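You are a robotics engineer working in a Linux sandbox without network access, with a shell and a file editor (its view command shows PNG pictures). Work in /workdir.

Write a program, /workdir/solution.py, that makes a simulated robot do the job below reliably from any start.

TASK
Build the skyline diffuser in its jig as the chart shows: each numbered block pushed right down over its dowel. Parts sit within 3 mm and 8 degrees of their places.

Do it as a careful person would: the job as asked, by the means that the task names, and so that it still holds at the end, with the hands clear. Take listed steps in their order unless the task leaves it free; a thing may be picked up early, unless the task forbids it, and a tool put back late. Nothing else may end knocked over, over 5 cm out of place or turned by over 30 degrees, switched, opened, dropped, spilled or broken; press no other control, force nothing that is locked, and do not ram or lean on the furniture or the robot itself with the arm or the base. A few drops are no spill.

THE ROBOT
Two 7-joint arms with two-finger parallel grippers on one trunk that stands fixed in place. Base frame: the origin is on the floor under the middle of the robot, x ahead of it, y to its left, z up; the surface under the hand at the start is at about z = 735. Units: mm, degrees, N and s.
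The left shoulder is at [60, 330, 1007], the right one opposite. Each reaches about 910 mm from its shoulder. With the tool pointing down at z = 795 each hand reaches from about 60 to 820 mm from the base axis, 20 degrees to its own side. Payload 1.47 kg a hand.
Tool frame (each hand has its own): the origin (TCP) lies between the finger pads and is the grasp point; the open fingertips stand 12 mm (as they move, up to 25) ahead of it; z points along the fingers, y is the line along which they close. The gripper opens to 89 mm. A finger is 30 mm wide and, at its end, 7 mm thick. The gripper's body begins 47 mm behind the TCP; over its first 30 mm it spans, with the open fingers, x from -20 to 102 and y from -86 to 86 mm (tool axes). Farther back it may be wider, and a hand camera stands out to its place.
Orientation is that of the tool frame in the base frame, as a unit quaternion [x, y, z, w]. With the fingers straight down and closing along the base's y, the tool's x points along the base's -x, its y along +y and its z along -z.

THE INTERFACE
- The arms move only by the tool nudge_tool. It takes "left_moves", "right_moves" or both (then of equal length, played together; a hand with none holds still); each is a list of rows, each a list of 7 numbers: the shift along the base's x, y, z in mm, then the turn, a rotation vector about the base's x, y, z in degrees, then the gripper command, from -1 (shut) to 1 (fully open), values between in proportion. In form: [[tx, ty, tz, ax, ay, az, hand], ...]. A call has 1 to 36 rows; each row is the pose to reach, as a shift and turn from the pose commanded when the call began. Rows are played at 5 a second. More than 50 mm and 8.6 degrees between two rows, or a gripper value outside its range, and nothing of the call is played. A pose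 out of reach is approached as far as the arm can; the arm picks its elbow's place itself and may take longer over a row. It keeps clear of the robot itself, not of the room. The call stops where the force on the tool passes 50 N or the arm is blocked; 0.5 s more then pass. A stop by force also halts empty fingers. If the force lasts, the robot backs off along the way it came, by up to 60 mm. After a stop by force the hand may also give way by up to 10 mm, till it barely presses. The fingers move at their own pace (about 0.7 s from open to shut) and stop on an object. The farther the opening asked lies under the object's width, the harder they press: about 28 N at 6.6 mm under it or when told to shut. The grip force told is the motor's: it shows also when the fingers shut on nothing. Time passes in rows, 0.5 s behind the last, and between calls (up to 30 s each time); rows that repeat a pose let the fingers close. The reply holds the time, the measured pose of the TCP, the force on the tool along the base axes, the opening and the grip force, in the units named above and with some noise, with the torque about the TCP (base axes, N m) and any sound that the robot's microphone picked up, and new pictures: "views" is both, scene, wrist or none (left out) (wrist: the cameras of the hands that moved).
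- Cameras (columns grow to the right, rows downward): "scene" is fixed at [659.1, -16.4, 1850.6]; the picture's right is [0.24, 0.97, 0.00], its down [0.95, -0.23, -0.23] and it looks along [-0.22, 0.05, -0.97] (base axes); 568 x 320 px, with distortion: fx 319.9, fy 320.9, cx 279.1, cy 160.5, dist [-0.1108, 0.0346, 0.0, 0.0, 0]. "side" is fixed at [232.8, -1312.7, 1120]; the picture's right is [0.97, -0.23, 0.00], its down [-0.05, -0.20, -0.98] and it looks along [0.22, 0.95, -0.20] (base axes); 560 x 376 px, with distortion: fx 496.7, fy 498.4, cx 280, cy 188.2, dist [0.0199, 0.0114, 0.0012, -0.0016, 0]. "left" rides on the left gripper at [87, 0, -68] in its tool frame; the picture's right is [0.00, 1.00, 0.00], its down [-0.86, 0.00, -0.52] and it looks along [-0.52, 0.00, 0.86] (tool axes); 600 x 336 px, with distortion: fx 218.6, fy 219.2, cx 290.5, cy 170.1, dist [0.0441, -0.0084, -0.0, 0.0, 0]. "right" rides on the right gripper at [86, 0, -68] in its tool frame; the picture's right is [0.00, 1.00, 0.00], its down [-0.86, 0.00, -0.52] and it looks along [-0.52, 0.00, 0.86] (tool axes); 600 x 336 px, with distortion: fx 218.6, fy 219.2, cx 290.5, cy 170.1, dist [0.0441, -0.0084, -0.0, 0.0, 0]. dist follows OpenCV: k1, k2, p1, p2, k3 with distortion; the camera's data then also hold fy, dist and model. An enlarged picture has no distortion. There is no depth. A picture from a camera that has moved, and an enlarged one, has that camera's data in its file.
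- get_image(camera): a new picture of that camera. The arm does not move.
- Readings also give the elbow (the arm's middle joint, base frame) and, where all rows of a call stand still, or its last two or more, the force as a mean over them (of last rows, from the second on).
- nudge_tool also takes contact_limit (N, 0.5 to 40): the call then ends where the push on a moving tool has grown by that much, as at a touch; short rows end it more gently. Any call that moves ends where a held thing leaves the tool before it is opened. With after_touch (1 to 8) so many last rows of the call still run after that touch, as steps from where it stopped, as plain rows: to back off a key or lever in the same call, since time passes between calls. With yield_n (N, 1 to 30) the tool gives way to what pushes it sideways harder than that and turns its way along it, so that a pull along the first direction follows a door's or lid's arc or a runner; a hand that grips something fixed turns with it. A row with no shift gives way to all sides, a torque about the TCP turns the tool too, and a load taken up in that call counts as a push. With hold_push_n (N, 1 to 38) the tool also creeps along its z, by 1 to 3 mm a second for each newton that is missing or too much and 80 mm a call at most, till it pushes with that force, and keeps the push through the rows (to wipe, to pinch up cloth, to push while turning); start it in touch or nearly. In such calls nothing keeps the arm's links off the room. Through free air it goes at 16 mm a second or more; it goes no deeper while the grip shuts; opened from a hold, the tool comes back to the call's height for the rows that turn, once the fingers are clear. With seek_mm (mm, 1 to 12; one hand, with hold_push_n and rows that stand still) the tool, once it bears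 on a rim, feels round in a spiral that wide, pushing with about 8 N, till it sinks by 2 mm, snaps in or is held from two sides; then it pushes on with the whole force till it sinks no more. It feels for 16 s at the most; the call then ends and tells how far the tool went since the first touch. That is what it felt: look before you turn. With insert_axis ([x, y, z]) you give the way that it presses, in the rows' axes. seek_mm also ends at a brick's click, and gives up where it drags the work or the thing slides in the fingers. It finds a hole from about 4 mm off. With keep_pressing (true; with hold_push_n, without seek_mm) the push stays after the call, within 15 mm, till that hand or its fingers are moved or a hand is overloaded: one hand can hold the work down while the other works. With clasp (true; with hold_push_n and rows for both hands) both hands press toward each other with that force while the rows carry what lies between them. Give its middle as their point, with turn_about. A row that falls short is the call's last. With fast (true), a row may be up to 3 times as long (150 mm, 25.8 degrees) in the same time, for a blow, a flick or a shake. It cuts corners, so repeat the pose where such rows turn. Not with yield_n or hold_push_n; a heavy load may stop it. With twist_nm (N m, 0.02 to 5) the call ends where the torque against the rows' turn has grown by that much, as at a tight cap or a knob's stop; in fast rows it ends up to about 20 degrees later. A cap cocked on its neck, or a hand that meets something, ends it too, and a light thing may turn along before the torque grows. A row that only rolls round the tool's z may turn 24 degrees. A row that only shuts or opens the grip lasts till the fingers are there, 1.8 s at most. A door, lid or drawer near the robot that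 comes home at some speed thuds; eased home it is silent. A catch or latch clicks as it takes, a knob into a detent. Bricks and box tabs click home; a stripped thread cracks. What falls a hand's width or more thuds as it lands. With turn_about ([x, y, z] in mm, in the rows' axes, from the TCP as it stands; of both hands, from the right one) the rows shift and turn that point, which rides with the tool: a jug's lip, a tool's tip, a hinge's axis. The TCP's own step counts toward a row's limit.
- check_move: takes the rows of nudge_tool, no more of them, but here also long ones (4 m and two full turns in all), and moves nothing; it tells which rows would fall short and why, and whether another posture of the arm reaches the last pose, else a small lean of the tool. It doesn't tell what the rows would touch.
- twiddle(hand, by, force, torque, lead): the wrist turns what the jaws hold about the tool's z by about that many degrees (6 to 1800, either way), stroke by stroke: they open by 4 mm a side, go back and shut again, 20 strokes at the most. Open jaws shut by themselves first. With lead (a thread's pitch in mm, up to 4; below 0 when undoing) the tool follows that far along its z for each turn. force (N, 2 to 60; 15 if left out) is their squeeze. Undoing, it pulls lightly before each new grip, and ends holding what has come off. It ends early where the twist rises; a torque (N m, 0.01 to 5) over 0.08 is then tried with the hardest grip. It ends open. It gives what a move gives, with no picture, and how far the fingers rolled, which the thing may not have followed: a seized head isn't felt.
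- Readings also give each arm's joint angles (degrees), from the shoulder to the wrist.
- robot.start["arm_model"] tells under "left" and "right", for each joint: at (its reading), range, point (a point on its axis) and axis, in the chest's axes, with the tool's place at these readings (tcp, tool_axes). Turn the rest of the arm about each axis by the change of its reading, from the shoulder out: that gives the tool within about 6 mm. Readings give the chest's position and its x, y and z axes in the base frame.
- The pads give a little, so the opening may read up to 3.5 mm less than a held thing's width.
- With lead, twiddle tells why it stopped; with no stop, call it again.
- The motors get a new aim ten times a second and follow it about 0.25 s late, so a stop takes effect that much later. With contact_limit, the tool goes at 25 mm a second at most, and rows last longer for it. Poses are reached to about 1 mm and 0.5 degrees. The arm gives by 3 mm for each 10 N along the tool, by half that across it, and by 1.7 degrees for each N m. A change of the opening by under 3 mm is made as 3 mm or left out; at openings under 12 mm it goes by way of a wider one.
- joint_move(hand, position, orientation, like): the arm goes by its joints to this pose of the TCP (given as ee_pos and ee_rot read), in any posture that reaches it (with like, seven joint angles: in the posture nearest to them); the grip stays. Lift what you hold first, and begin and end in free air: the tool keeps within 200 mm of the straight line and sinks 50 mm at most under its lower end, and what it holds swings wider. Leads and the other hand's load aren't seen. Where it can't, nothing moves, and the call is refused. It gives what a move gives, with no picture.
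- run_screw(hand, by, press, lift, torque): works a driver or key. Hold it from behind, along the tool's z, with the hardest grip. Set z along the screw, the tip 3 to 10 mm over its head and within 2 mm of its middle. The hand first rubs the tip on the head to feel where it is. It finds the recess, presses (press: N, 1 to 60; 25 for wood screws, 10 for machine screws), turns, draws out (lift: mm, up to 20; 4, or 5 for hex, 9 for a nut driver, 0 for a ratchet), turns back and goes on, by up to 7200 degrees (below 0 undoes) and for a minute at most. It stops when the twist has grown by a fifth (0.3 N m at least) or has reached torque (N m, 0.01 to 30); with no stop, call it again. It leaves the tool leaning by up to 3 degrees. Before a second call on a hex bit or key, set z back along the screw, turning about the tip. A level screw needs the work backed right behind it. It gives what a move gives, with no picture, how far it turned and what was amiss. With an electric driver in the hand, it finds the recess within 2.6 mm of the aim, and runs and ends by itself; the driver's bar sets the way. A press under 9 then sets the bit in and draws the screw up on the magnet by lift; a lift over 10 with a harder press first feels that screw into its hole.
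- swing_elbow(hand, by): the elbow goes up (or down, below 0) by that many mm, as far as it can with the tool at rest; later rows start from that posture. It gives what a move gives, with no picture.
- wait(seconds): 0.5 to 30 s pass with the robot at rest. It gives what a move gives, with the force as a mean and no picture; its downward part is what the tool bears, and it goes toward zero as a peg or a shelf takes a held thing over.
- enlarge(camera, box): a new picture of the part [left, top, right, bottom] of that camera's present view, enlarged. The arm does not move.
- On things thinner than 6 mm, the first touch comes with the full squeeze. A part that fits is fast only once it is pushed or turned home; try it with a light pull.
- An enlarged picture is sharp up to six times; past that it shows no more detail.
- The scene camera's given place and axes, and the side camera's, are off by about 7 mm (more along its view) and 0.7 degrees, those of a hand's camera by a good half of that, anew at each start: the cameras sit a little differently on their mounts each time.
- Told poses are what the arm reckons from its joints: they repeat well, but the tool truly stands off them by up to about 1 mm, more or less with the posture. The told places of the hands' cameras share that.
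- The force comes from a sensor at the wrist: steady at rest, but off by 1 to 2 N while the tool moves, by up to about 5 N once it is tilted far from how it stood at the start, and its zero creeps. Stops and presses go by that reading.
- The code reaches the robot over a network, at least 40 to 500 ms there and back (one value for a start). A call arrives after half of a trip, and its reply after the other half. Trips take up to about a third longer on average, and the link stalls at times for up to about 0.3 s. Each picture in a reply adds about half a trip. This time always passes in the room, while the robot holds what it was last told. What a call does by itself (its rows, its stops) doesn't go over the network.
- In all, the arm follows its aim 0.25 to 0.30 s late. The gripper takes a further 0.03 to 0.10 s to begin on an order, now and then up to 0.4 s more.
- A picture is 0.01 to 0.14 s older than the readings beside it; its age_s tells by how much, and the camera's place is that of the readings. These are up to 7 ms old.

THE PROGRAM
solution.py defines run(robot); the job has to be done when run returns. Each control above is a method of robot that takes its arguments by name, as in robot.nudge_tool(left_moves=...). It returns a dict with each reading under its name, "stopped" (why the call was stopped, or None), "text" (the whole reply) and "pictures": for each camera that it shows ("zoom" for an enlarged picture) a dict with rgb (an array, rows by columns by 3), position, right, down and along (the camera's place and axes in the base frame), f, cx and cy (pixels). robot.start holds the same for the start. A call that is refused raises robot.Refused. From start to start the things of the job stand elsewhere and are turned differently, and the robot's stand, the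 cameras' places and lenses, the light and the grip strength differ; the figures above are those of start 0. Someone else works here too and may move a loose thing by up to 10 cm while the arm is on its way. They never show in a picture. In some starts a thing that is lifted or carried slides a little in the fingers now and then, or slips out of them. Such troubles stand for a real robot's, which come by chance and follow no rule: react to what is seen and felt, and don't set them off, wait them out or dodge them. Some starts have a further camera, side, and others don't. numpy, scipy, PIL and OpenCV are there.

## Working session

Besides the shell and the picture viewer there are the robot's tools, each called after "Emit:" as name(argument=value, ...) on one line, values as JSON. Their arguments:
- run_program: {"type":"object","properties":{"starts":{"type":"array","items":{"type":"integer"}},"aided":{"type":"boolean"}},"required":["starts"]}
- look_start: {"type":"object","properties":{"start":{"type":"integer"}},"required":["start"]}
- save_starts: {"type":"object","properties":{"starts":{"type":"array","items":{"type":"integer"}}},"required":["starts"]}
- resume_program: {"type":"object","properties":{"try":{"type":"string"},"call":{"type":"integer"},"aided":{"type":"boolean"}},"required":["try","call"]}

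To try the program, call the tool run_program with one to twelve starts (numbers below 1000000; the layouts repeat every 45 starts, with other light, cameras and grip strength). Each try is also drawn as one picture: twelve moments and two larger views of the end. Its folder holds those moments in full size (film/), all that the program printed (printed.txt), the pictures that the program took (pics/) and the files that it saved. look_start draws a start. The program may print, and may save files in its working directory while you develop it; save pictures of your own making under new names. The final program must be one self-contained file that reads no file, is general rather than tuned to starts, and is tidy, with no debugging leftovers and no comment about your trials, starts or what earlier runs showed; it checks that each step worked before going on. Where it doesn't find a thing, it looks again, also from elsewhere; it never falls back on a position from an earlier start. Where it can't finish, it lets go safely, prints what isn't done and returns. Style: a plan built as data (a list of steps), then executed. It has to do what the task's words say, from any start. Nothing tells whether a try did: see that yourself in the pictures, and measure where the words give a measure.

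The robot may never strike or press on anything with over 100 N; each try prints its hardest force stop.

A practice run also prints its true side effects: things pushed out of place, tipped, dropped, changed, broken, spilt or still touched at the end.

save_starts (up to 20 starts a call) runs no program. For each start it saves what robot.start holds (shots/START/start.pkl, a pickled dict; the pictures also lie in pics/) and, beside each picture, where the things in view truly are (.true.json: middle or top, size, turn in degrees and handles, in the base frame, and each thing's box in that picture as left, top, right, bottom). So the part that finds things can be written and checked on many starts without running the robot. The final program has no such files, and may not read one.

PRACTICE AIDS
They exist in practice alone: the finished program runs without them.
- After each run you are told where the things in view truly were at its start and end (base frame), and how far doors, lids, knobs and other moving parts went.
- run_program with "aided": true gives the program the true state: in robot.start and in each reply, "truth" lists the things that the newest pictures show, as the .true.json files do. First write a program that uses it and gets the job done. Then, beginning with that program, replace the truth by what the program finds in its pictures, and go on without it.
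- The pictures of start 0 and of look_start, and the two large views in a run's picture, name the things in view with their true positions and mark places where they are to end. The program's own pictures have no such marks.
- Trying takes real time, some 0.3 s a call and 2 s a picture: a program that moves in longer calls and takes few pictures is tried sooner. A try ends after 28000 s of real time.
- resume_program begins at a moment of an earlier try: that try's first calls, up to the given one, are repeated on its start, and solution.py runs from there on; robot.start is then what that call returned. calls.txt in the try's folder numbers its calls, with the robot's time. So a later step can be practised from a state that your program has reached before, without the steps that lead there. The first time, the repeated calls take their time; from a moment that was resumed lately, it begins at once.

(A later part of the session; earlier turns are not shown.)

```bash
cd /workdir; wc -l src/*.py; cat dev/build.sh; cat src/10_core.py src/20_view.py src/30_board.py
```

```text
  249 src/10_core.py
   67 src/20_view.py
   78 src/30_board.py
  140 src/40_disc.py
   40 src/45_chart.py
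   20 src/47_held.py
  193 src/50_room.py
  226 src/55_fallen.py
  229 src/60_plan.py
  495 src/70_job.py
 1737 total
#!/bin/bash
# usage: build.sh [prob count]
cd /workdir; cat src/*.py dev/logwrap.py | sed "s/^_DROPS=(0.0,0,0)/_DROPS=(${1:-0.0},${2:-0},${3:-0})/;s/^_LATE=99/_LATE=${4:-99}/" > solution.py; python3 -m py_compile solution.py && echo built
"""Builds the skyline diffuser: each numbered block goes over its dowel, as the chart shows.

Units are mm, degrees and N. A pose is a 4 x 4 matrix in the base frame. A block's own frame
lies in its middle, with z toward its number. The board's frame lies on its top, in the middle
of the dowels, with x away from the brass plate.
"""
import contextlib
import copy
import itertools
from collections import Counter, namedtuple

import cv2
import numpy as np
from scipy.optimize import least_squares
from scipy.spatial.transform import Rotation

HANDS = ("left", "right")
NUMBERS = range(1, 13)
TABLE = 735.0
BLOCK_WIDTH = 40.0
BOARD_THICKNESS = 12.0
DOWEL_HEIGHT = 12.0
DOWEL_PITCH = 42.0
# Row by row from the back, each from the left: the order in which the chart is read.
DOWELS = np.array([[(1 - row) * DOWEL_PITCH, (1.5 - column) * DOWEL_PITCH, 0.0]
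                   for row in range(3) for column in range(4)])
UP = np.array([0.0, 0.0, 1.0])
FULLY_OPEN = 89.0
OPENING = 58.0


class Trouble(Exception):
    """A step could not be done."""


# ---------------------------------------------------------------------------- geometry

def height_of(number):
    return 20.0 + 10.0 * number


def half_size(number):
    return np.array([BLOCK_WIDTH, BLOCK_WIDTH, height_of(number)]) / 2


def frame(position=(0, 0, 0), turn=(0, 0, 0)):
    """The pose with this position and rotation vector."""
    pose = np.eye(4)
    pose[:3, :3] = Rotation.from_rotvec(np.array(turn, float), degrees=True).as_matrix()
    pose[:3, 3] = position
    return pose


def turn_of(matrix):
    return Rotation.from_matrix(matrix[..., :3, :3]).as_rotvec(degrees=True)


def apply(pose, points):
    return np.asarray(points, float) @ pose[:3, :3].T + pose[:3, 3]


def inverse(pose):
    return np.linalg.inv(pose)


def shifted(pose, shift):
    moved = np.array(pose)
    moved[..., :3, 3] += shift
    return moved


def at_height(pose, z):
    return shifted(pose, UP * (z - pose[2, 3]))


def length(vectors):
    return np.linalg.norm(vectors, axis=-1)


def unit(vectors):
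    return vectors / np.maximum(length(vectors), 1e-9)[..., None]


def wrap(angle, period=360.0):
    return (angle + period / 2) % period - period / 2


def bearing(vectors):
    return np.degrees(np.arctan2(vectors[..., 1], vectors[..., 0]))


def lean_of(pose):
    """How far the z of a pose leans from the vertical."""
    return np.degrees(np.arccos(np.clip(pose[2, 2], -1, 1)))


def difference(a, b):
    """Distance and angle between two poses."""
    return length(a[:3, 3] - b[:3, 3]), length(turn_of(a @ inverse(b)))


FINGERS_DOWN = frame(turn=(180, 0, 0))


def tool_pose(position, heading, tilt):
    """Fingers down and camera toward `heading`; a tilt swings the fingers toward the camera."""
    return frame(position, UP * heading) @ FINGERS_DOWN @ frame(turn=(0, tilt, 0))


def heading_of(poses):
    """The turn of tool poses about the vertical, whatever their tilt."""
    quaternion = Rotation.from_matrix((poses @ FINGERS_DOWN)[..., :3, :3]).as_quat()
    return wrap(2 * np.degrees(np.arctan2(quaternion[..., 2], quaternion[..., 3])))


def raised(tool, height):
    """A tool pose drawn back upward, in the plane between its fingers."""
    return shifted(tool, unit(UP - tool[2, 1] * tool[:3, 1]) * height)


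# ---------------------------------------------------------------------------- the arms

PLAIN_JOINTS = [0, -40, 0, 135, 0, 70, 0]


class Stopped(Trouble):
    """A move through free air ended early."""


class Arm:
    """One arm with its gripper. It keeps track of the pose that it was last told."""

    def __init__(self, robot, side):
        self.robot, self.side = robot, side
        self.sign = 1 if side == "left" else -1
        self.shoulder = np.add(robot.start["chest position"],
                               robot.start["arm_model"][side]["point"][0])
        self.note(robot.start)
        self.aim = self.pose
        self.opening = self.width
        self.lens = robot.start["pictures"][side]
        self.mount = inverse(self.pose) @ camera_pose(self.lens)
        self.mount_error = np.eye(4)
        self.board = None
        self.sightings = []
        self.failures = []

    def note(self, reply):
        self.pose = frame(reply[self.side + "_ee_pos"])
        self.pose[:3, :3] = Rotation.from_quat(reply[self.side + "_ee_rot"]).as_matrix()
        self.width = reply[self.side + "_gripper_width"]
        self.joints = np.array(reply[self.side + "_joint angles"])

    @property
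    def holds_block(self):
        return self.opening == 0 and abs(self.width - BLOCK_WIDTH) < 3

    @property
    def wound(self):
        """Whether the elbow has drifted far aside, or the wrist has turned over."""
        return abs(self.joints[[0, 2, 4]]).max() > 75 or self.joints[5] < -45

    def outward(self, poses):
        return bearing(poses[..., :3, 3] - self.shoulder)

    def twist(self, poses):
        """The camera's side against the arm's own direction: about the last joint's angle."""
        return wrap(heading_of(poses) - self.outward(poses))

    def line(self, start, end, pace):
        """Poses from start to end, `pace` apart, that keep off the end stop of the last joint."""
        headings = [self.outward(pose) + self.twist(pose) for pose in (start, end)]
        if abs(self.twist(start)) > 150:
            headings[0] += 360 * round((self.sign * self.joints[6] - self.twist(start)) / 360)
        if difference(start, end)[1] < 30:
            headings[1] = headings[0] + wrap(headings[1] - headings[0])
        ends = [np.r_[pose[:3, 3], heading, turn_of(inverse(tool_pose(0, heading, 0)) @ pose)]
                for pose, heading in zip((start, end), headings)]
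        change = ends[1] - ends[0]
        turn = abs(change[3]) + length(change[4:])
        count = int(np.ceil(max(length(change[:3]) / pace, turn / 7.5, 1)))
        return [tool_pose(v[:3], v[3], 0) @ frame(turn=v[4:])
                for v in np.linspace(ends[0], ends[1], count + 1)[1:]]

    def route(self, corners, pace=40):
        """Poses from the present aim through the corners, with a pause at each."""
        poses = []
        for start, end in zip([self.aim] + corners, corners):
            if max(difference(start, end)) > 0.05:
                poses += self.line(start, end, pace) + [end]
        return poses or [corners[-1]]

    def rows(self, poses):
        grip = float(np.clip(2 * self.opening / FULLY_OPEN - 1, -1, 1))
        return {self.side + "_moves": [
            [*(pose[:3, 3] - self.aim[:3, 3]).tolist(),
             *turn_of(pose @ inverse(self.aim)).tolist(), grip] for pose in poses]}

    def can_follow(self, corners):
        poses = self.route(corners)
        spread = np.linspace(0, len(poses) - 1, min(len(poses), 36)).round().astype(int)
        reply = self.robot.check_move(**self.rows([poses[index] for index in spread]))
        return "fall short" not in reply["text"]

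    def play(self, poses, **options):
        """Goes through the poses. Returns why the robot stopped short, or None."""
        while poses:
            batch = list(itertools.takewhile(lambda pose: difference(pose, self.aim)[1] < 160,
                                             poses[:36]))
            poses = poses[len(batch):]
            reply = self.robot.nudge_tool(**self.rows(batch), views="none", **options)
            self.note(reply)
            if reply["stopped"]:
                self.aim = self.pose
                return reply["stopped"]
            self.aim = batch[-1]
        return None

    def go(self, *corners, pace=40):
        """Moves through free air."""
        for route in (corners, corners[-1:]):
            stopped = self.play(self.route(list(route), pace))
            if stopped:
                raise Stopped(stopped)
            off, angle = difference(self.pose, self.aim)
            if off < 1.3 and angle < 1:
                error = turn_of(self.pose @ inverse(self.aim))
                self.aim = (frame(0.7 * self.aim[:3, 3] + 0.3 * self.pose[:3, 3], 0.3 * error)
                            @ shifted(self.aim, -self.aim[:3, 3]))
                return
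            self.aim = self.pose
        if off > 4 or angle > 3:
            raise Stopped(f"the {self.side} hand fell short by {off:.0f} mm")

    def unwind(self, pose):
        """Goes to a pose by the joints, into a plain posture. Returns whether that worked."""
        try:
            reply = self.robot.joint_move(
                hand=self.side, position=pose[:3, 3].tolist(), like=PLAIN_JOINTS,
                orientation=Rotation.from_matrix(pose[:3, :3]).as_quat().tolist())
        except self.robot.Refused:
            return False
        self.note(reply)
        self.aim = self.pose
        return not reply["stopped"]

    def set_opening(self, opening):
        self.opening = opening
        self.play([self.aim] * 2)


# ---------------------------------------------------------------------------- pictures

def camera_pose(picture):
    u, _, v = np.linalg.svd(np.column_stack([picture[axis] for axis in ("right", "down", "along")]))
    pose = frame(picture["position"])
    pose[:3, :3] = u @ v
    return pose


class View:
    """A picture without distortion, and where its camera stood."""

    def __init__(self, picture, arm):
        self.rgb = np.ascontiguousarray(picture["rgb"])
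        self.f, self.middle = picture["f"], np.array([picture["cx"], picture["cy"]]) - 0.5
        self.told = camera_pose(picture)
        self.pose = self.told @ arm.mount_error
        self.tool = self.told @ inverse(arm.mount)

    @property
    def eye(self):
        return self.pose[:3, 3]

    def project(self, points, pose=None):
        seen = apply(inverse(self.pose if pose is None else pose), points)
        return self.middle + self.f * seen[..., :2] / np.maximum(seen[..., 2:], 1e-3)

    def rays(self, pixels):
        flat = (np.asarray(pixels, float) - self.middle) / self.f
        return flat @ self.pose[:3, :2].T + self.pose[:3, 2]

    def on_level(self, pixels, z):
        rays = self.rays(pixels)
        return self.eye + rays * (z - self.eye[2]) / rays[..., 2:]

    def shows(self, points, margin=2):
        pixels = self.project(points)
        return ((pixels > margin) & (pixels < np.array(self.rgb.shape[1::-1]) - 1 - margin)).all(-1)


def sample(image, pixels):
    """The image's values at a two-dimensional array of pixels."""
    pixels = np.asarray(pixels, np.float32)
    return cv2.remap(image, pixels[..., 0], pixels[..., 1], cv2.INTER_LINEAR,
                     borderMode=cv2.BORDER_REPLICATE)


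def camera_at(arm, eye, heading, tilt):
    """The tool pose that has the hand's camera at a point."""
    tool = tool_pose((0, 0, 0), heading, tilt)
    return shifted(tool, eye - (tool @ arm.mount)[:3, 3])


def photograph(arm, around=None):
    """A picture by the hand's camera, of all that it sees or enlarged about some points."""
    rows, columns = arm.lens["rgb"].shape[:2]
    box = np.array([0, 0, columns, rows])
    if around is not None:
        pixels = View(arm.lens, arm).project(around, arm.pose @ arm.mount).reshape(-1, 2)
        middle = (pixels.min(0) + pixels.max(0)) / 2
        half = np.maximum(np.ptp(pixels, axis=0) / 2 + 6, 28)
        middle = np.clip(middle, 28, box[2:] - 28)
        box = np.clip(np.r_[middle - half, middle + half], 0, np.tile(box[2:], 2))
    reply = arm.robot.enlarge(camera=arm.side, box=[int(edge) for edge in box])
    return View(reply["pictures"]["zoom"], arm)


# ---------------------------------------------------------------------------- the board

DOWEL_MIDDLES = DOWELS + UP * 3.6


def dowel_spots(view):
    """Pixels of the small bright things on a dark ground, at the size that dowels have."""
    level = TABLE + BOARD_THICKNESS + DOWEL_MIDDLES[0, 2]
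    x, y = np.meshgrid(np.arange(150, 1000, 0.7), np.arange(-750, 750, 0.7))
    ground = np.dstack([x, y, np.full(x.shape, level)])
    red = sample(view.rgb[..., 0], view.project(ground))
    behind = cv2.morphologyEx(red, cv2.MORPH_OPEN, np.ones((29, 29), np.uint8)).astype(float)
    peak = cv2.dilate(red, np.ones((21, 21), np.uint8)).astype(float)
    bright = (red > 0.72 * behind + 0.28 * peak) & (peak > 1.8 * behind + 20)
    _, _, stats, middles = cv2.connectedComponentsWithStats(bright.astype(np.uint8))
    area, width, depth = (stats[:, [4, 2, 3]] * [0.49, 0.7, 0.7]).T
    fits = (area > 45) & (area < 300) & (area > 0.5 * width * depth) & (abs(width - depth) < 14)
    spots = np.column_stack([middles[fits] * 0.7 + [150, -750], np.full(fits.sum(), level)])
    return spots[view.shows(spots, 7 * view.f / (view.eye[2] - level))]


def match_dowels(spots, board, reach):
    """For each dowel its nearest spot, and whether that is within reach."""
    apart = length(apply(board, DOWEL_MIDDLES)[:, None, :2] - spots[:, :2])
    return spots[apart.argmin(1)], apart.min(1) < reach


def find_board(view):
    """The board's rough pose from its twelve dowels and its brass plate, or None."""
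    spots = dowel_spots(view)
    for a, b in itertools.permutations(spots, 2):
        if abs(length(a - b) - 3 * DOWEL_PITCH) > 7:
            continue
        board = frame((a + b) / 2 * [1, 1, 0] + UP * (TABLE + BOARD_THICKNESS),
                      UP * (bearing(a - b) - 90))
        plate = apply(board, [[(x, y, 0) for x in range(-82, -73, 2) for y in range(-28, 29, 4)]])
        if match_dowels(spots, board, 5)[1].sum() >= 11 and view.shows(plate).all():
            red, _, blue = sample(view.rgb, view.project(plate))[0].mean(0)
            if red > 1.6 * blue + 10:
                return board
    return None


# Points that a hand's camera saw, in one picture or more. They are given in the frame `origin`,
# which lies in the board's frame or the base's, and which may be off by about `doubt`.
Sighting = namedtuple("Sighting", "on_board origin doubt points views pixels")


def dowel_pixels(view, board):
    """The pixel of each dowel of a roughly known board (NaN where hidden), or None."""
    spots = dowel_spots(view)
    shifts = (spots[:, None] - apply(board, DOWEL_MIDDLES)).reshape(-1, 3)
    matches = [match_dowels(spots, shifted(board, shift), 5) for shift in shifts if length(shift) < 30]
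    nearest, found = max(matches, key=lambda match: match[1].sum(), default=(None, []))
    return np.where(found[:, None], view.project(nearest), np.nan) if sum(found) >= 10 else None


def calibrate(arm, board):
    """Fits a hand camera's true seat, and the board as that hand reckons it, to its sightings."""
    def unpack(values):
        return frame(values[:3], values[3:6]), board @ frame(values[6:9], UP * values[9])

    def misses(values):
        mount_error, fitted = unpack(values)
        parts = [values[:3] / 3, values[3:6] / 0.35, [fitted[2, 3] - TABLE - BOARD_THICKNESS]]
        for sighting, sway in zip(arm.sightings, values[10:].reshape(-1, 3)):
            origin = fitted @ sighting.origin if sighting.on_board else sighting.origin
            points = apply(origin, sighting.points + sway)
            parts += [sway / sighting.doubt] + [
                (view.project(points, view.told @ mount_error) - pixels).ravel() * 2000 / view.f
                for view, pixels in zip(sighting.views, sighting.pixels)]
        return np.nan_to_num(np.concatenate(parts))

    fit = least_squares(misses, np.zeros(10 + 3 * len(arm.sightings)))
    fit = least_squares(misses, fit.x, loss="soft_l1", ftol=1e-4)
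    arm.mount_error, arm.board = unpack(fit.x)
```

```bash
cd /workdir; cat src/40_disc.py src/45_chart.py src/47_held.py
```

```text
# ---------------------------------------------------------------------------- numbered discs

DISC_RADIUS = 14.17
ANGLES = np.radians(np.arange(0, 360, 3))
CIRCLE = np.column_stack([np.cos(ANGLES), np.sin(ANGLES)])
RIM = DISC_RADIUS * CIRCLE[::30] @ np.eye(2, 3)
RINGS = np.linspace(0.05, 0.85, 17)
POLAR = RINGS[:, None, None] * CIRCLE
# The printed digits 0 to 9, as 20 rows of 16 dots.
DIGITS = (
    "07e00ff01ff83c3c381c381c381e781e781e781e781e781e381e381e381c381c3c3c1ff80ff007e0",
    "03c00fc01fc03fc031c001c001c001c001c001c001c001c001c001c001c001c001c007e03ffe3ffe",
    "07e01ff83ff83c3c781c001c003c003c007800f801f003e007800f001e003c007c007ffe7ffe7ffc",
    "0fe01ff03ff8783c703c003c003c003803f003e003f00078003c001c001e781c783c3ffc1ff807e0",
    "00f800f801f801f803f8073806380e381c381838383870387038ffffffffffff0038003800380038",
    "3ffc3ffc3c0038003800380038003bf03ff87e7c383c001e001e001e001e701e783c3ffc1ff007c0",
    "07e00ff01ff83c3c38107800780070c073f07ff87c3c783c781c781c781c381c3c3c1ff80ff807e0",
    "7ffe7ffe7ffe001c003c0038007000f000e001e001c003c003800780078007000f000f000f000f00",
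    "07c01ff03e78383c781c781c381c3c381ff00ff01ef0383c781c701e701e781c781c3e781ff007c0",
    "0fc01ff03ff87838783c703c701c701c783c783c3ffc1fdc0f1c001c001c003c38783ff81ff00fc0",
)

Disc = namedtuple("Disc", "number pose match")


def ellipse_points(ellipse):
    middle, axes, angle = ellipse
    return middle + (CIRCLE * axes / 2) @ frame(turn=UP * angle)[:2, :2].T


def off_ellipse(points, ellipse):
    """How far outside of an ellipse points lie, in pixels."""
    middle, axes, angle = ellipse
    own = (points - middle) @ frame(turn=UP * angle)[:2, :2]
    return length(own) * (1 - 1 / np.maximum(length(own / axes * 2), 1e-6))


def peak_of(scores):
    """Where each row has its greatest value, between the columns."""
    column = scores[:, 1:-1].argmax(1) + 1
    before, at, after = (scores[np.arange(len(scores)), column + step] for step in (-1, 0, 1))
    return column + np.clip(0.5 * (before - after) / np.minimum(before - 2 * at + after, -1e-6), -1, 1)


def white_outlines(view):
    """The outlines of all white ellipses, as pixels."""
    red, _, blue = cv2.split(cv2.GaussianBlur(view.rgb.astype(np.float32), (0, 0), 0.6))
    masks = [blue > level for level in np.geomspace(18, 240, 32)]
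    masks += [blue > ratio * red + 4 for ratio in (0.35, 0.45, 0.55, 0.65, 0.75)]
    ellipses = []
    for mask in masks:
        contours, tree = cv2.findContours(mask.astype(np.uint8), cv2.RETR_CCOMP, cv2.CHAIN_APPROX_NONE)
        for contour, (_, _, _, parent) in zip(contours, tree[0] if contours else []):
            if parent >= 0 or len(contour) < 30:
                continue
            points = contour[:, 0].astype(np.float32)
            ellipse = cv2.fitEllipse(points)
            short, long = sorted(ellipse[1])
            if short > max(8, 0.2 * long):
                rough = np.percentile(abs(off_ellipse(points, ellipse)), 90)
                if rough < 0.55 + 0.012 * short:
                    ellipses.append((rough / short, ellipse))
    outlines = []
    for _, ellipse in sorted(ellipses, key=lambda pair: pair[0]):
        middle, short = np.array(ellipse[0]), min(ellipse[1])
        if any(length(outline.mean(0) - middle) < short / 3 for outline in outlines):
            continue
        rough = ellipse_points(ellipse)
        outward = unit(rough - middle)
        steps = np.linspace(-1, 1, 21) * (2 + 0.03 * short)
        profiles = sample(blue, rough[:, None] + steps[:, None] * outward[:, None])
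        drop = cv2.GaussianBlur(-np.gradient(profiles, axis=1), (0, 0), 1.5)
        outline = rough + outward * np.interp(peak_of(drop), range(21), steps)[:, None]
        misses = abs(off_ellipse(outline, cv2.fitEllipse(outline.astype(np.float32))))
        if np.median(misses) < 0.3 + 0.01 * short:
            outlines.append(outline[misses <= 3 * np.median(misses)])
    return outlines


def circle_normals(rays):
    """The two ways in which a circle can face whose outline lies on these rays."""
    x, y, z = unit(rays).T
    a, b, c, d, e, f = np.linalg.svd(np.column_stack(
        [x * x, y * y, z * z, 2 * x * y, 2 * x * z, 2 * y * z]), full_matrices=False)[2][-1]
    cone = np.array([[a, d, e], [d, b, f], [e, f, c]])
    (low, middle, high), axes = np.linalg.eigh(-cone * np.sign(np.linalg.det(cone)))
    along = axes[:, 0] * -np.sign(axes[:, 0] @ rays.mean(0)) * np.sqrt((middle - low) / (high - low))
    across = axes[:, 2] * np.sqrt((high - middle) / (high - low))
    return [along + across, along - across]


def circle_facing(rays, normal):
    """A circle of radius 1 with this normal: its pose from the eye, and how unround it is."""
    pose = np.eye(4)
    pose[:3, :3] = Rotation.align_vectors([normal], [UP])[0].as_matrix()
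    own = rays @ pose[:3, :3]
    flat = own[:, :2] / np.maximum(-own[:, 2:], 1e-3)
    middle = np.linalg.lstsq(np.column_stack([2 * flat, np.ones(len(flat))]),
                             (flat ** 2).sum(1), rcond=None)[0][:2]
    radii = length(flat - middle)
    pose[:3, 3] = pose[:3, :3] @ np.r_[middle, -1] / radii.mean()
    return pose, radii.std() / radii.mean()


def normalised(ink):
    weights = np.broadcast_to(RINGS[:, None], ink.shape)
    ink = (ink - np.average(ink, weights=weights)) * np.sqrt(weights)
    return ink / max(np.linalg.norm(ink), 1e-9)


def print_of(number, size, rise, underlined):
    """The ink of a number on its disc, ring by ring."""
    dots = np.hstack([np.unpackbits(bytearray.fromhex(DIGITS[int(digit)])).reshape(20, 16)
                      for digit in str(number)])
    dots = np.pad(dots, 1).astype(np.float32)
    x, y = np.meshgrid(np.linspace(-1, 1, 101), np.linspace(-1, 1, 101))
    dot = 0.062 * size * (0.72 if number > 9 else 1)
    ink = sample(dots, np.dstack([x, rise - y]) / dot + (np.array(dots.shape[::-1]) - 1) / 2)
    if underlined:
        ink[(abs(x) < 0.38) & (abs(y + 0.64) < 0.05)] = 1
    return normalised(sample(cv2.GaussianBlur(ink, (0, 0), 2), 50 + 50 * POLAR))


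BLOCK_PRINTS = np.array([print_of(number, 0.88, 0.1, True) for number in NUMBERS])
CHART_PRINTS = np.array([print_of(number, 1.0, 0.0, False) for number in NUMBERS])


def read_disc(view, outline, normal, radius, prints):
    """The disc with this outline, given how it faces. Its y is the upright of its number."""
    pose, unround = circle_facing(view.rays(outline), normal)
    pose[:3, 3] = view.eye + radius * pose[:3, 3]
    pixels = view.project(apply(pose, radius * POLAR @ np.eye(2, 3)))
    ink = normalised(-sample(view.rgb[..., 1], pixels).astype(float))
    matches = np.fft.irfft((np.fft.rfft(ink) * np.fft.rfft(prints).conj()).sum(1))
    best = matches.max(1).argmax()
    step = peak_of(np.pad(matches[[best]], [(0, 0), (1, 1)], "wrap"))[0] - 1
    return Disc(NUMBERS[best], pose @ frame(turn=UP * step * 360 / len(ANGLES)),
                matches.max() - 3 * unround)


def upright_blocks(view, outlines):
    """The discs of the blocks that stand upright, placed by their size in the picture."""
    discs = [read_disc(view, outline, UP, DISC_RADIUS, BLOCK_PRINTS) for outline in outlines]
    return [disc for disc in discs if disc.match > 0.78]


# ---------------------------------------------------------------------------- the chart

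CHART_DISC_RADIUS = 24.4
CHART_CELLS = DOWELS[:, [1, 0, 2]] / DOWEL_PITCH * [-64.5, 69.5, 0]


def read_chart(view):
    """The chart's numbers in reading order and the pose of their grid, or None."""
    discs = {}
    for outline in white_outlines(view):
        disc = max((read_disc(view, outline, normal, CHART_DISC_RADIUS, CHART_PRINTS)
                    for normal in circle_normals(view.rays(outline))), key=lambda d: d.match)
        if disc.match > 0.75 and disc.match > getattr(discs.get(disc.number), "match", 0):
            discs[disc.number] = disc
    if len(discs) < len(NUMBERS):
        return None
    pixels = np.array([view.project(discs[number].pose[:3, 3]) for number in NUMBERS])
    right = unit(sum(view.project(apply(disc.pose, (10, 0, 0))) - view.project(disc.pose[:3, 3])
                     for disc in discs.values()))
    rows = np.argsort(pixels @ [-right[1], right[0]]).reshape(3, 4)
    order = np.concatenate([row[np.argsort(pixels[row] @ right)] for row in rows])

    def unpack(values):
        return frame(values[:3], UP * values[3]) @ frame(turn=(values[4], 0, 0))

    middle = np.median([disc.pose[:3, 3] for disc in discs.values()], axis=0)
    fit = least_squares(
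        lambda values: (view.project(apply(unpack(values), CHART_CELLS)) - pixels[order]).ravel(),
        [*middle, bearing(middle) - 90, 60])
    if abs(fit.fun).max() > 6 * view.f / length(middle - view.eye):
        return None
    return [NUMBERS[index] for index in order], unpack(fit.x)


# ---------------------------------------------------------------------------- a block in the hand

def top_corners(number, pose, margin=0.0):
    return apply(pose, [np.multiply((x, y, 1), half_size(number) + [margin, margin, 0])
                        for x in (-1, 1) for y in (-1, 1)])


def held_disc(view, number, held):
    """The disc of a block between the fingers, where it can only have turned about the tool's y."""
    angles = np.arange(-30, 30, 0.1)
    normals = [(view.tool @ frame(turn=(0, angle, 0)) @ held)[:3, 2] for angle in angles]
    for outline in white_outlines(view):
        rays = view.rays(outline)
        misfits = [circle_facing(rays, normal)[1] for normal in normals] + 1e-5 * abs(angles)
        disc = read_disc(view, outline, normals[misfits.argmin()], DISC_RADIUS, BLOCK_PRINTS)
        if disc.number == number and disc.match > 0.7:
            return disc
    return None
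```

```bash
cd /workdir; cat src/50_room.py src/55_fallen.py
```

```text
# ---------------------------------------------------------------------------- keeping clear

FINGERTIP = 24.0
PAD_HALF_WIDTH = 16.0
WRIST_BACK, WRIST_OFFSET, REACH = 247.0, 76.0, 632.0
MOST_TWIST, MOST_LEAN = 135.0, 62.0
CLEARANCE = 5.0
AWAY = frame(-UP * 1000)


def box(x, y, z):
    """A box, as the matrix that maps the cube of side 2 onto it."""
    limits = np.sort(np.array([x, y, z], float))
    return frame(limits.mean(1)) @ np.diag([*np.ptp(limits, axis=1) / 2, 1])


def block_box(number, margin=0.0):
    return np.diag([*half_size(number) + margin, 1])


FINGERS = np.array([box((-x, x), (side * 20, side * y), z) for side in (-1, 1) for x, y, z in (
    (PAD_HALF_WIDTH, OPENING / 2 + 7, (-17, FINGERTIP)), (8.5, OPENING / 2 + 14, (-17, 16)),
    (15, 50, (-47, -17)), (7, 64, (-47, -29)), (7, 78, (-60, -38)))])
BODY = np.array([box((-24, 30), (-53, 53), (-100, -47)), box((-39, 39), (-52, 52), (-160, -100)),
                 box((-58, -33), (-18, 18), (-122, -82)), box((76, 110), (-18, 18), (-100, -64)),
                 box((36, 85), (-8, 8), (-128, -88)), box((-40, 40), (-40, 40), (-260, -155))])
HAND = np.concatenate([FINGERS, BODY])
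SHUT_HAND = np.array([box((-16, 16), (-15, 15), (-17, 25)), box((-15, 15), (-40, 40), (-47, -17)),
                      box((-7, 7), (-70, 70), (-60, -30)), *BODY])
# In the board's frame: the board and the corners of its jig; behind them the room under the
# signs that lean out over the table, and their props.
BOARD = box((-92, 70), (-93, 93), (-BOARD_THICKNESS, 0))
CORNERS = np.array([
    box((x * across - 11, x * 101 - 11), (y * along, y * 113), (-BOARD_THICKNESS, 1))
    for x in (-1, 1) for y in (-1, 1) for across, along in ((51, 93), (81, 63))])
SIGNS = np.array([box((215, 600), (-900, 900), (165, 263)), box((250, 600), (-900, 900), (-12, 165)),
                  box((155, 600), (-900, -505), (-12, 263))])
PROPS = np.array([box(x, (y - 9, y + 9), (-12, z))
                  for y in (113, 366) for x, z in (((187, 215), 75), ((215, 250), 165))])


def overlaps(ours, theirs):
    """For each of their boxes, whether one of ours cuts it."""
    apart = ours[:, None, :3, 3] - theirs[:, :3, 3]
    spans = abs(ours[:, None, :3, :3]).sum(-1) + abs(theirs[:, :3, :3]).sum(-1)
    i, j = np.nonzero((abs(apart) < spans).all(-1))
    a, b = ours[i, :3, :3].swapaxes(1, 2), theirs[j, :3, :3].swapaxes(1, 2)
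    axes = unit(np.hstack([a, b, np.cross(a[:, :, None], b[:, None]).reshape(-1, 9, 3)]))
    spans = abs(axes @ np.hstack([a, b]).swapaxes(1, 2)).sum(-1)
    cut = (abs(axes @ apart[i, j, :, None])[..., 0] <= spans + 0.01).all(1)
    return np.isin(range(len(theirs)), j[cut])


def wrists(arm, poses):
    """Where the wrist's middle lies for tool poses, and the way to it from the tool's axis."""
    along = poses[:, :3, 2]
    back = poses[:, :3, 3] - WRIST_BACK * along
    inward = unit(np.cross(along, np.cross(arm.shoulder - 200 * UP - back, along)))
    return back + WRIST_OFFSET * inward, inward


def stretch(arm, poses):
    return length(wrists(arm, np.array(poses))[0] - arm.shoulder).max()


def reaches(arm, pose):
    return (lean_of(pose @ FINGERS_DOWN) < MOST_LEAN and abs(arm.twist(pose)) < MOST_TWIST
            and stretch(arm, [pose]) < REACH)


def arm_boxes(arm, poses, parts=HAND):
    """The boxes that the hand, the wrist and the forearm fill at these tool poses."""
    poses = np.array(poses)
    middle, inward = wrists(arm, poses)
    to_elbow = unit(arm.shoulder + 60 * UP - middle)
    limbs = []
    for centre, way, other, halves in (
            (middle - inward * WRIST_OFFSET / 2, inward, poses[:, :3, 2], (98, 60, 60, 1)),
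            (middle + to_elbow * 150, to_elbow, UP, (150, 55, 55, 1))):
        across = unit(np.cross(other, way))
        limb = np.tile(np.eye(4), (len(poses), 1, 1))
        limb[:, :3] = np.dstack([way, across, np.cross(way, across), centre])
        limbs.append(limb * halves)
    return np.concatenate([(poses[:, None] @ parts).reshape(-1, 4, 4), *limbs])


def column(pose, height):
    """Poses on the way up from a tool pose."""
    return [raised(pose, z) for z in np.linspace(0, height, int(height / 15) + 2)]


class Room:
    """What stands on the table: the fixed things, and the blocks where they were last seen."""

    def __init__(self, board, chart):
        self.board = board
        self.table = box((-2000, 2000), (-2000, 2000), (0, TABLE - 2))
        self.chart = chart @ box((-150, 275), (-170, 175), (-10, 0))
        self.fixed = np.array([
            shifted(self.table, UP * 6),
            board @ box((-111, 91), (-113, 113), (-BOARD_THICKNESS, 4)),
            board @ box((-49, 49), (-70, 70), (0, DOWEL_HEIGHT + 2)),
            chart @ box((-160, 285), (-220, 185), (-200, 14)), *board @ SIGNS, *board @ PROPS])
        self.blocks = {}
        self.seated = set()
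        self.spots = []
        self.drags = Counter()
        self.clearance = CLEARANCE

    def mark_spots(self):
        """Notes places on the table to put a block aside, within the area that the blocks take up."""
        own = apply(inverse(self.board), [pose[:3, 3] for pose in self.blocks.values()])
        low, high = own.min(0), own.max(0)
        self.spots = [apply(self.board, (x, y, -BOARD_THICKNESS))
                      for x in np.linspace(low[0], high[0], 8) for y in np.linspace(low[1], high[1], 21)]

    @property
    def missing(self):
        return [number for number in NUMBERS if number not in self.blocks]

    def forget(self, numbers):
        self.blocks = {number: pose for number, pose in self.blocks.items()
                       if number in self.seated or number not in numbers}

    def changed(self, poses):
        """The room as it would be with some blocks elsewhere."""
        room = copy.copy(self)
        room.blocks = {**self.blocks, **poses}
        return room

    def without(self, numbers):
        return self.changed(dict.fromkeys(numbers, AWAY))

    def floors(self, point):
        """The heights on which a block may stand under a point."""
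        if (abs(apply(inverse(self.board), point)[:2] + (11, 0)) > (100, 112)).any():
            return np.array([TABLE])
        return TABLE + BOARD_THICKNESS + np.array([0, DOWEL_HEIGHT])

    def obstacles(self, without=None, margin=0.0):
        """The fixed things and all blocks but one. A missing block may be anywhere."""
        anywhere = [shifted(self.table, UP * 190)] if self.missing else []
        return np.array([*self.fixed, *anywhere] + [
            pose @ block_box(number, margin + self.clearance - 2.5 * (number in self.seated))
            for number, pose in self.blocks.items() if number != without])

    def can_slide(self, number, start, end):
        """Whether a block can slide straight to a pose that is well back from the table's edge."""
        track = np.linspace(start, end, 20) @ block_box(number, -4)
        edges = [self.chart, *self.board @ np.array([BOARD, *CORNERS, *PROPS])] + [
            pose @ block_box(other) for other, pose in self.blocks.items() if other != number]
        return (end[0, 3] > np.array(self.spots)[:, 0].min() - 10
                and not overlaps(track, np.array(edges)).any())

    def admits(self, arm, tool, number, parts=HAND):
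        """Whether the hand can come straight down to this pose at a block."""
        return (reaches(arm, tool) and not overlaps(
            arm_boxes(arm, column(tool, 150), parts), self.obstacles(number)).any())

    def under_sign(self, number):
        return overlaps((self.blocks[number] @ block_box(number))[None], self.board @ SIGNS).any()

    def has_room(self, number, pose):
        """Whether a block can come straight down to this pose without meeting a loose one."""
        shaft = np.array([shifted(pose, UP * z) @ block_box(number, 2) for z in range(0, 200, 25)])
        return not any(overlaps(shaft, (other_pose @ block_box(other))[None]).any()
                       for other, other_pose in self.blocks.items()
                       if other != number and other not in self.seated)

    def hides(self, number, eye):
        """Whether other blocks hide a block's disc from this point."""
        rim = apply(self.blocks[number], RIM * 1.2 + UP * height_of(number) / 2)
        points = np.linspace(np.broadcast_to(eye, rim.shape), rim, 40)
        return any((abs(apply(inverse(pose), points)) < half_size(other) + 3).all(-1).any()
                   for other, pose in self.blocks.items() if other != number)

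    def way(self, arm, start, end, number=None, held=None, slack=0.0):
        """The corners of the lowest free way, up, across and down; `held` is the load's pose."""
        obstacles = self.obstacles(number, margin=12)
        parts, lowest = HAND, min(start[2, 3], end[2, 3])
        if held is not None:
            parts = np.concatenate([HAND, [held @ block_box(number, 5 - slack)]])
            lowest = max(start[2, 3], end[2, 3]) + 28
        for z in np.arange(lowest, 1130, 8 - slack):
            up, over = (at_height(pose, max(z, pose[2, 3])) for pose in (start, end))
            across = [up] + arm.line(up, over, 15)
            if stretch(arm, across) > max(REACH, stretch(arm, [start])) + 2 + slack:
                return None
            if not overlaps(arm_boxes(arm, across, parts), obstacles).any():
                return [up, over, end]
        return None


# ---------------------------------------------------------------------------- fallen blocks

CUBE = np.array(list(itertools.product((-1, 1), repeat=3)))
AXIS_TURNS = np.array([frame(turn=turn)
                       for turn in Rotation.create_group("O").as_rotvec(degrees=True)])
# What has the colour of wood on the board: the jig's corners, the dowels and the brass plate.
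TRIMMINGS = np.array([
    *CORNERS, *(frame(dowel) @ box((-7, 7), (-7, 7), (0, DOWEL_HEIGHT + 1)) for dowel in DOWELS),
    box((-91, -68), (-38, 38), (0, 1))])

# `wood` is 1 where a picture shows wood that nothing known accounts for, -1 where it shows
# no wood, and 0 where it doesn't tell.
Clue = namedtuple("Clue", "view wood")
Guess = namedtuple("Guess", "merit number pose")


def covered_by(view, boxes):
    """The pixels of a picture that boxes cover."""
    mask = np.zeros(view.rgb.shape[:2], np.uint8)
    for corners in (apply(solid, CUBE) for solid in boxes):
        hull = cv2.convexHull(np.clip(view.project(corners) * 8, -1e6, 1e6).astype(np.int32))
        cv2.fillConvexPoly(mask, hull, 1, shift=3)
    return mask > 0


def clue_from(view, room, without=None):
    red, _, blue = cv2.split(cv2.GaussianBlur(view.rgb.astype(np.float32), (0, 0), 0.8))
    warmth = np.log((red + 4) / (blue + 4))
    blocks = [pose @ block_box(number, 2 if number in room.seated else 4)
              for number, pose in room.blocks.items() if number != without]
    hidden = covered_by(view, [*view.tool @ FINGERS, room.chart])
    known = covered_by(view, [*room.board @ TRIMMINGS, *blocks])
    table = ~hidden & ~known & (blue > 40)
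    grey = np.percentile(np.append(warmth[table], 0), 25)
    glow = (red - np.exp(grey) * blue) / np.median(np.append(red[table], 120))
    wood = np.clip(np.minimum((warmth - grey - 0.3) / 0.1, (glow - 0.135) / 0.03), -1, 1)
    wood = wood.astype(np.float32)
    wood[hidden | known] = 0
    wood[covered_by(view, room.board @ PROPS) & (wood < 0)] = 0
    wood[covered_by(view, room.board @ SIGNS[:2]) & (wood < 0)] *= 0.3
    return Clue(view, wood)


def blurred(clue, near, blur):
    """A clue's picture, blurred by so many mm at this point."""
    sigma = blur * clue.view.f / length(near - clue.view.eye)
    image = cv2.GaussianBlur(clue.wood, (0, 0), sigma, borderType=cv2.BORDER_CONSTANT)
    image[[0, -1]] = image[:, [0, -1]] = 0
    return image


def surface(half, spacing):
    """Points all over a box, and the area that each stands for as a vector along its normal."""
    points, areas = [], []
    for axis, sign in itertools.product(range(3), (-1, 1)):
        ticks = [(np.arange(count) + 0.5) / count * 2 - 1 for count in np.ceil(2 * half / spacing)]
        ticks[axis] = [sign]
        face = np.array(list(itertools.product(*ticks))) * half
        points += list(face)
        areas += [np.eye(3)[axis] * sign * 4 * half.prod() / half[axis] / len(face)] * len(face)
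    return np.float32(points), np.float32(areas)


def on_surface(view, image, poses, points, areas):
    """For each pose, an image's values at points of a body, and the area that each shows."""
    relative = np.float32(inverse(view.pose) @ poses)
    seen = relative[:, :3, :3] @ points.T + relative[:, :3, 3:]
    pixels = (seen[:, :2] / np.maximum(seen[:, 2:], 1)).swapaxes(1, 2) * view.f + view.middle
    eye = inverse(relative)[:, :3, 3]
    shown = np.maximum(eye @ areas.T - (points * areas).sum(1), 0) / length(eye)[:, None]
    return sample(image, pixels), shown


class Outline:
    """Tells how well poses of a block account for the wood in pictures."""

    def __init__(self, clues, room, number, near, grain):
        self.images = [(clue.view, blurred(clue, near, grain / 3)) for clue in clues]
        self.body = surface(half_size(number), grain)
        self.halo = surface(half_size(number) + 8, 10)
        points = self.body[0]
        self.on_disc = (points[:, 2] == points[:, 2].max()) & (length(points[:, :2]) < DISC_RADIUS)
        self.solids = inverse(np.array(
            [room.board @ box((-92, 70), (-94, 94), (-100, -2)), room.table]
            + [pose @ block_box(other, -2) for other, pose in room.blocks.items()
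               if other != number and length(pose[:2, 3] - near[:2]) < 150]))
        self.probes = surface(half_size(number), 14)

    def score(self, poses):
        """The area of wood that each pose accounts for, less what speaks against the pose."""
        total = 0
        for view, image in self.images:
            wood, shown = on_surface(view, image, poses, *self.body)
            total += (np.where(self.on_disc, -np.maximum(wood, 0), wood) * shown).sum(1)
        points, areas = self.probes
        relative = np.float32(self.solids[:, None] @ poses)
        inside = abs(relative[..., :3, :3] @ points.T + relative[..., :3, 3:]).max(2) < 1
        return total / len(self.images) - 0.3 * inside.any(0) @ length(areas)

    def shares(self, pose):
        """What the pictures show of a pose, in parts of its area: wood, no wood, wood around it."""
        sums = np.zeros(4)
        for view, image in self.images:
            (wood,), (shown,) = on_surface(view, image, pose[None], *self.body)
            (wider,), (halo,) = on_surface(view, image, pose[None], *self.halo)
            within = np.maximum(wood, 0) @ shown
            sums += (within, np.maximum(-wood, 0) @ (shown * ~self.on_disc),
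                     np.maximum(wider, 0) @ halo - within, shown.sum())
        return sums[:3] / sums[3]

    def merit(self, pose):
        """A pose's score, less for wood around it that it leaves unexplained."""
        wood, _, around = self.shares(pose)
        return self.score(pose[None])[0] * (1 - 1.5 * max(around, 0) / (wood + 1e-3))

    def climb(self, poses, keep, steps):
        """The best poses, each improved by random steps of these sizes."""
        random = np.random.default_rng(0)
        scores = self.score(poses)
        best = np.argsort(-scores)[:keep]
        poses, scores = poses[best], scores[best]
        for step in steps:
            changes = random.normal(0, step, (keep, 10, 6)) * (random.random((keep, 10, 6)) < 0.5)
            turns = Rotation.from_rotvec(2 * changes[..., 3:].reshape(-1, 3), degrees=True)
            tried = shifted(np.repeat(poses[:, None], 10, 1), changes[..., :3])
            tried[..., :3, :3] = turns.as_matrix().reshape(keep, 10, 3, 3) @ tried[..., :3, :3]
            tried = np.concatenate([poses[:, None], tried], 1)
            gains = np.column_stack([scores, self.score(tried[:, 1:].reshape(-1, 4, 4)).reshape(keep, 10)])
            poses, scores = tried[range(keep), gains.argmax(1)], gains.max(1)
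        return poses[np.argsort(-scores)]


def stray_wood(clues, room, count):
    """The points over the table that look most like the middle of an unknown wooden thing."""
    x, y, z = np.meshgrid(np.arange(-260, 280, 8), np.arange(-640, 560, 8), np.arange(5, 170, 15))
    points = apply(room.board, np.stack([x, y, z], -1))
    votes = np.zeros(x.shape, np.float32)
    for clue in clues:
        pixels = clue.view.project(points).reshape(len(x), -1, 2)
        wood = sample(blurred(clue, clue.view.eye * (1, 1, 0) + UP * TABLE, 6), pixels).reshape(x.shape)
        votes += np.minimum(wood, 2 * wood)
    best = votes.max(2)
    best -= 1.5 * cv2.blur(np.maximum(best, 0), (15, 15))
    points = np.take_along_axis(points, votes.argmax(2)[..., None, None], 2)[:, :, 0]
    found = []
    while best.max() > 0.5 and len(found) < count:
        found.append(points.reshape(-1, 3)[best.argmax()])
        best[length((points - found[-1])[..., :2]) < 45] = 0
    return found


def rough_poses(clues, room, number, near):
    """Likely poses of a block that takes in this point, the best first, and that one's merit."""
    reach = height_of(number) / 2 - 10
    turns = [frame(turn=UP * yaw) @ frame(turn=(0, pitch, 0)) @ frame(turn=UP * roll)
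             for pitch, roll in ((0, 0), (180, 0), (90, 0), (65, 0), (115, 0), (40, 0), (140, 0),
                                 (90, 30), (90, -30))
             for yaw in range(0, 360, 15)]
    poses = np.array([frame(near + UP * z) @ turn @ frame(UP * along) for turn in turns
                      for along in np.linspace(-reach, reach, 2 + number // 3) for z in (0, 10)])
    outline = Outline(clues, room, number, near, 10)
    poses = outline.climb(poses, 12, np.geomspace(7, 1.5, 14))
    return Guess(outline.merit(poses[0]), number, poses)


def likely_places(clues, room):
    """Where the missing blocks seem to be, the likeliest place first."""
    guesses = [rough_poses(clues, room, number, near)
               for near in stray_wood(clues, room, 5 + 2 * len(room.missing))
               for number in room.missing]
    places = []
    for guess in sorted(guesses, key=lambda guess: -guess.merit):
        if all(length(guess.pose[0, :3, 3] - place) > 50 for place in places):
            places.append(guess.pose[0, :3, 3])
    return places


def fallen_block(clues, room, near):
    """The missing block that best fits what pictures show near a point, or None."""
    guesses = []
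    for number in room.missing:
        poses = rough_poses(clues, room, number, near).pose
        outline = Outline(clues, room, number, near, 4)
        pose = outline.climb((poses[:4, None] @ AXIS_TURNS).reshape(-1, 4, 4), 4, np.geomspace(3, 1, 8))[0]
        pose = outline.climb(pose @ AXIS_TURNS, 1, np.geomspace(1.5, 0.2, 30))[0]
        wood, bare, around = outline.shares(pose)
        print(f"  fit {number} {pose[:3, 3].round(1)} {pose[:3, 2].round(2)} up {pose[2, :3].round(2)} shares {wood:.2f} {bare:.2f} {around:.2f}")  # DEBUG
        if wood > 0.15 and bare < 0.2 * wood and around < 0.4 * wood:
            guesses.append(Guess(outline.merit(pose), number, levelled(pose, number, room)))
    return max(guesses, key=lambda guess: guess.merit, default=None)


def levelled(pose, number, room):
    """A pose that is nearly flat on a face, made quite so."""
    rest = min(AXIS_TURNS, key=lambda rest: lean_of(pose @ rest))
    if lean_of(pose @ rest) > 4:
        return pose
    flat = frame(pose[:3, 3], UP * bearing((pose @ rest)[:3, 0])) @ inverse(rest)
    gaps = pose[2, 3] - abs(flat[2, :3]) @ half_size(number) - room.floors(pose[:3, 3])
    return shifted(flat, -UP * gaps[abs(gaps) < 4].sum())


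def stands_as_known(view, room, number):
    """Whether a picture agrees with the pose in which a block is thought to be."""
    pose = room.blocks[number]
    outline = Outline([clue_from(view, room, number)], room, number, pose[:3, 3], 4)
    wood, bare, _ = outline.shares(pose)
    print(f"  as known {wood:.2f} {bare:.2f}")  # DEBUG
    return bare < 0.05 + 0.5 * wood


def viewpoint(room, arm, point, side):
    """A free tool pose whose camera looks down at a point from one side, or None."""
    for distance in (230, 140):
        eye = point * (1, 1, 0) + distance * side + UP * (TABLE + 335)
        tools = [camera_at(arm, eye, bearing(eye - arm.shoulder) + twist, tilt)
                 for twist in (0, 45, -45, 90, -90) for tilt in (30, 15, 0)]
        for tool in tools:
            x, y, z = apply(inverse(tool @ arm.mount), point)
            if (abs(x) < 0.9 * z and -0.45 * z < y < 0.1 * z and reaches(arm, tool)
                    and apply(inverse(room.board), eye)[0] < 200
                    and not overlaps(arm_boxes(arm, [tool]), room.obstacles()).any()):
                return tool
    return None
```

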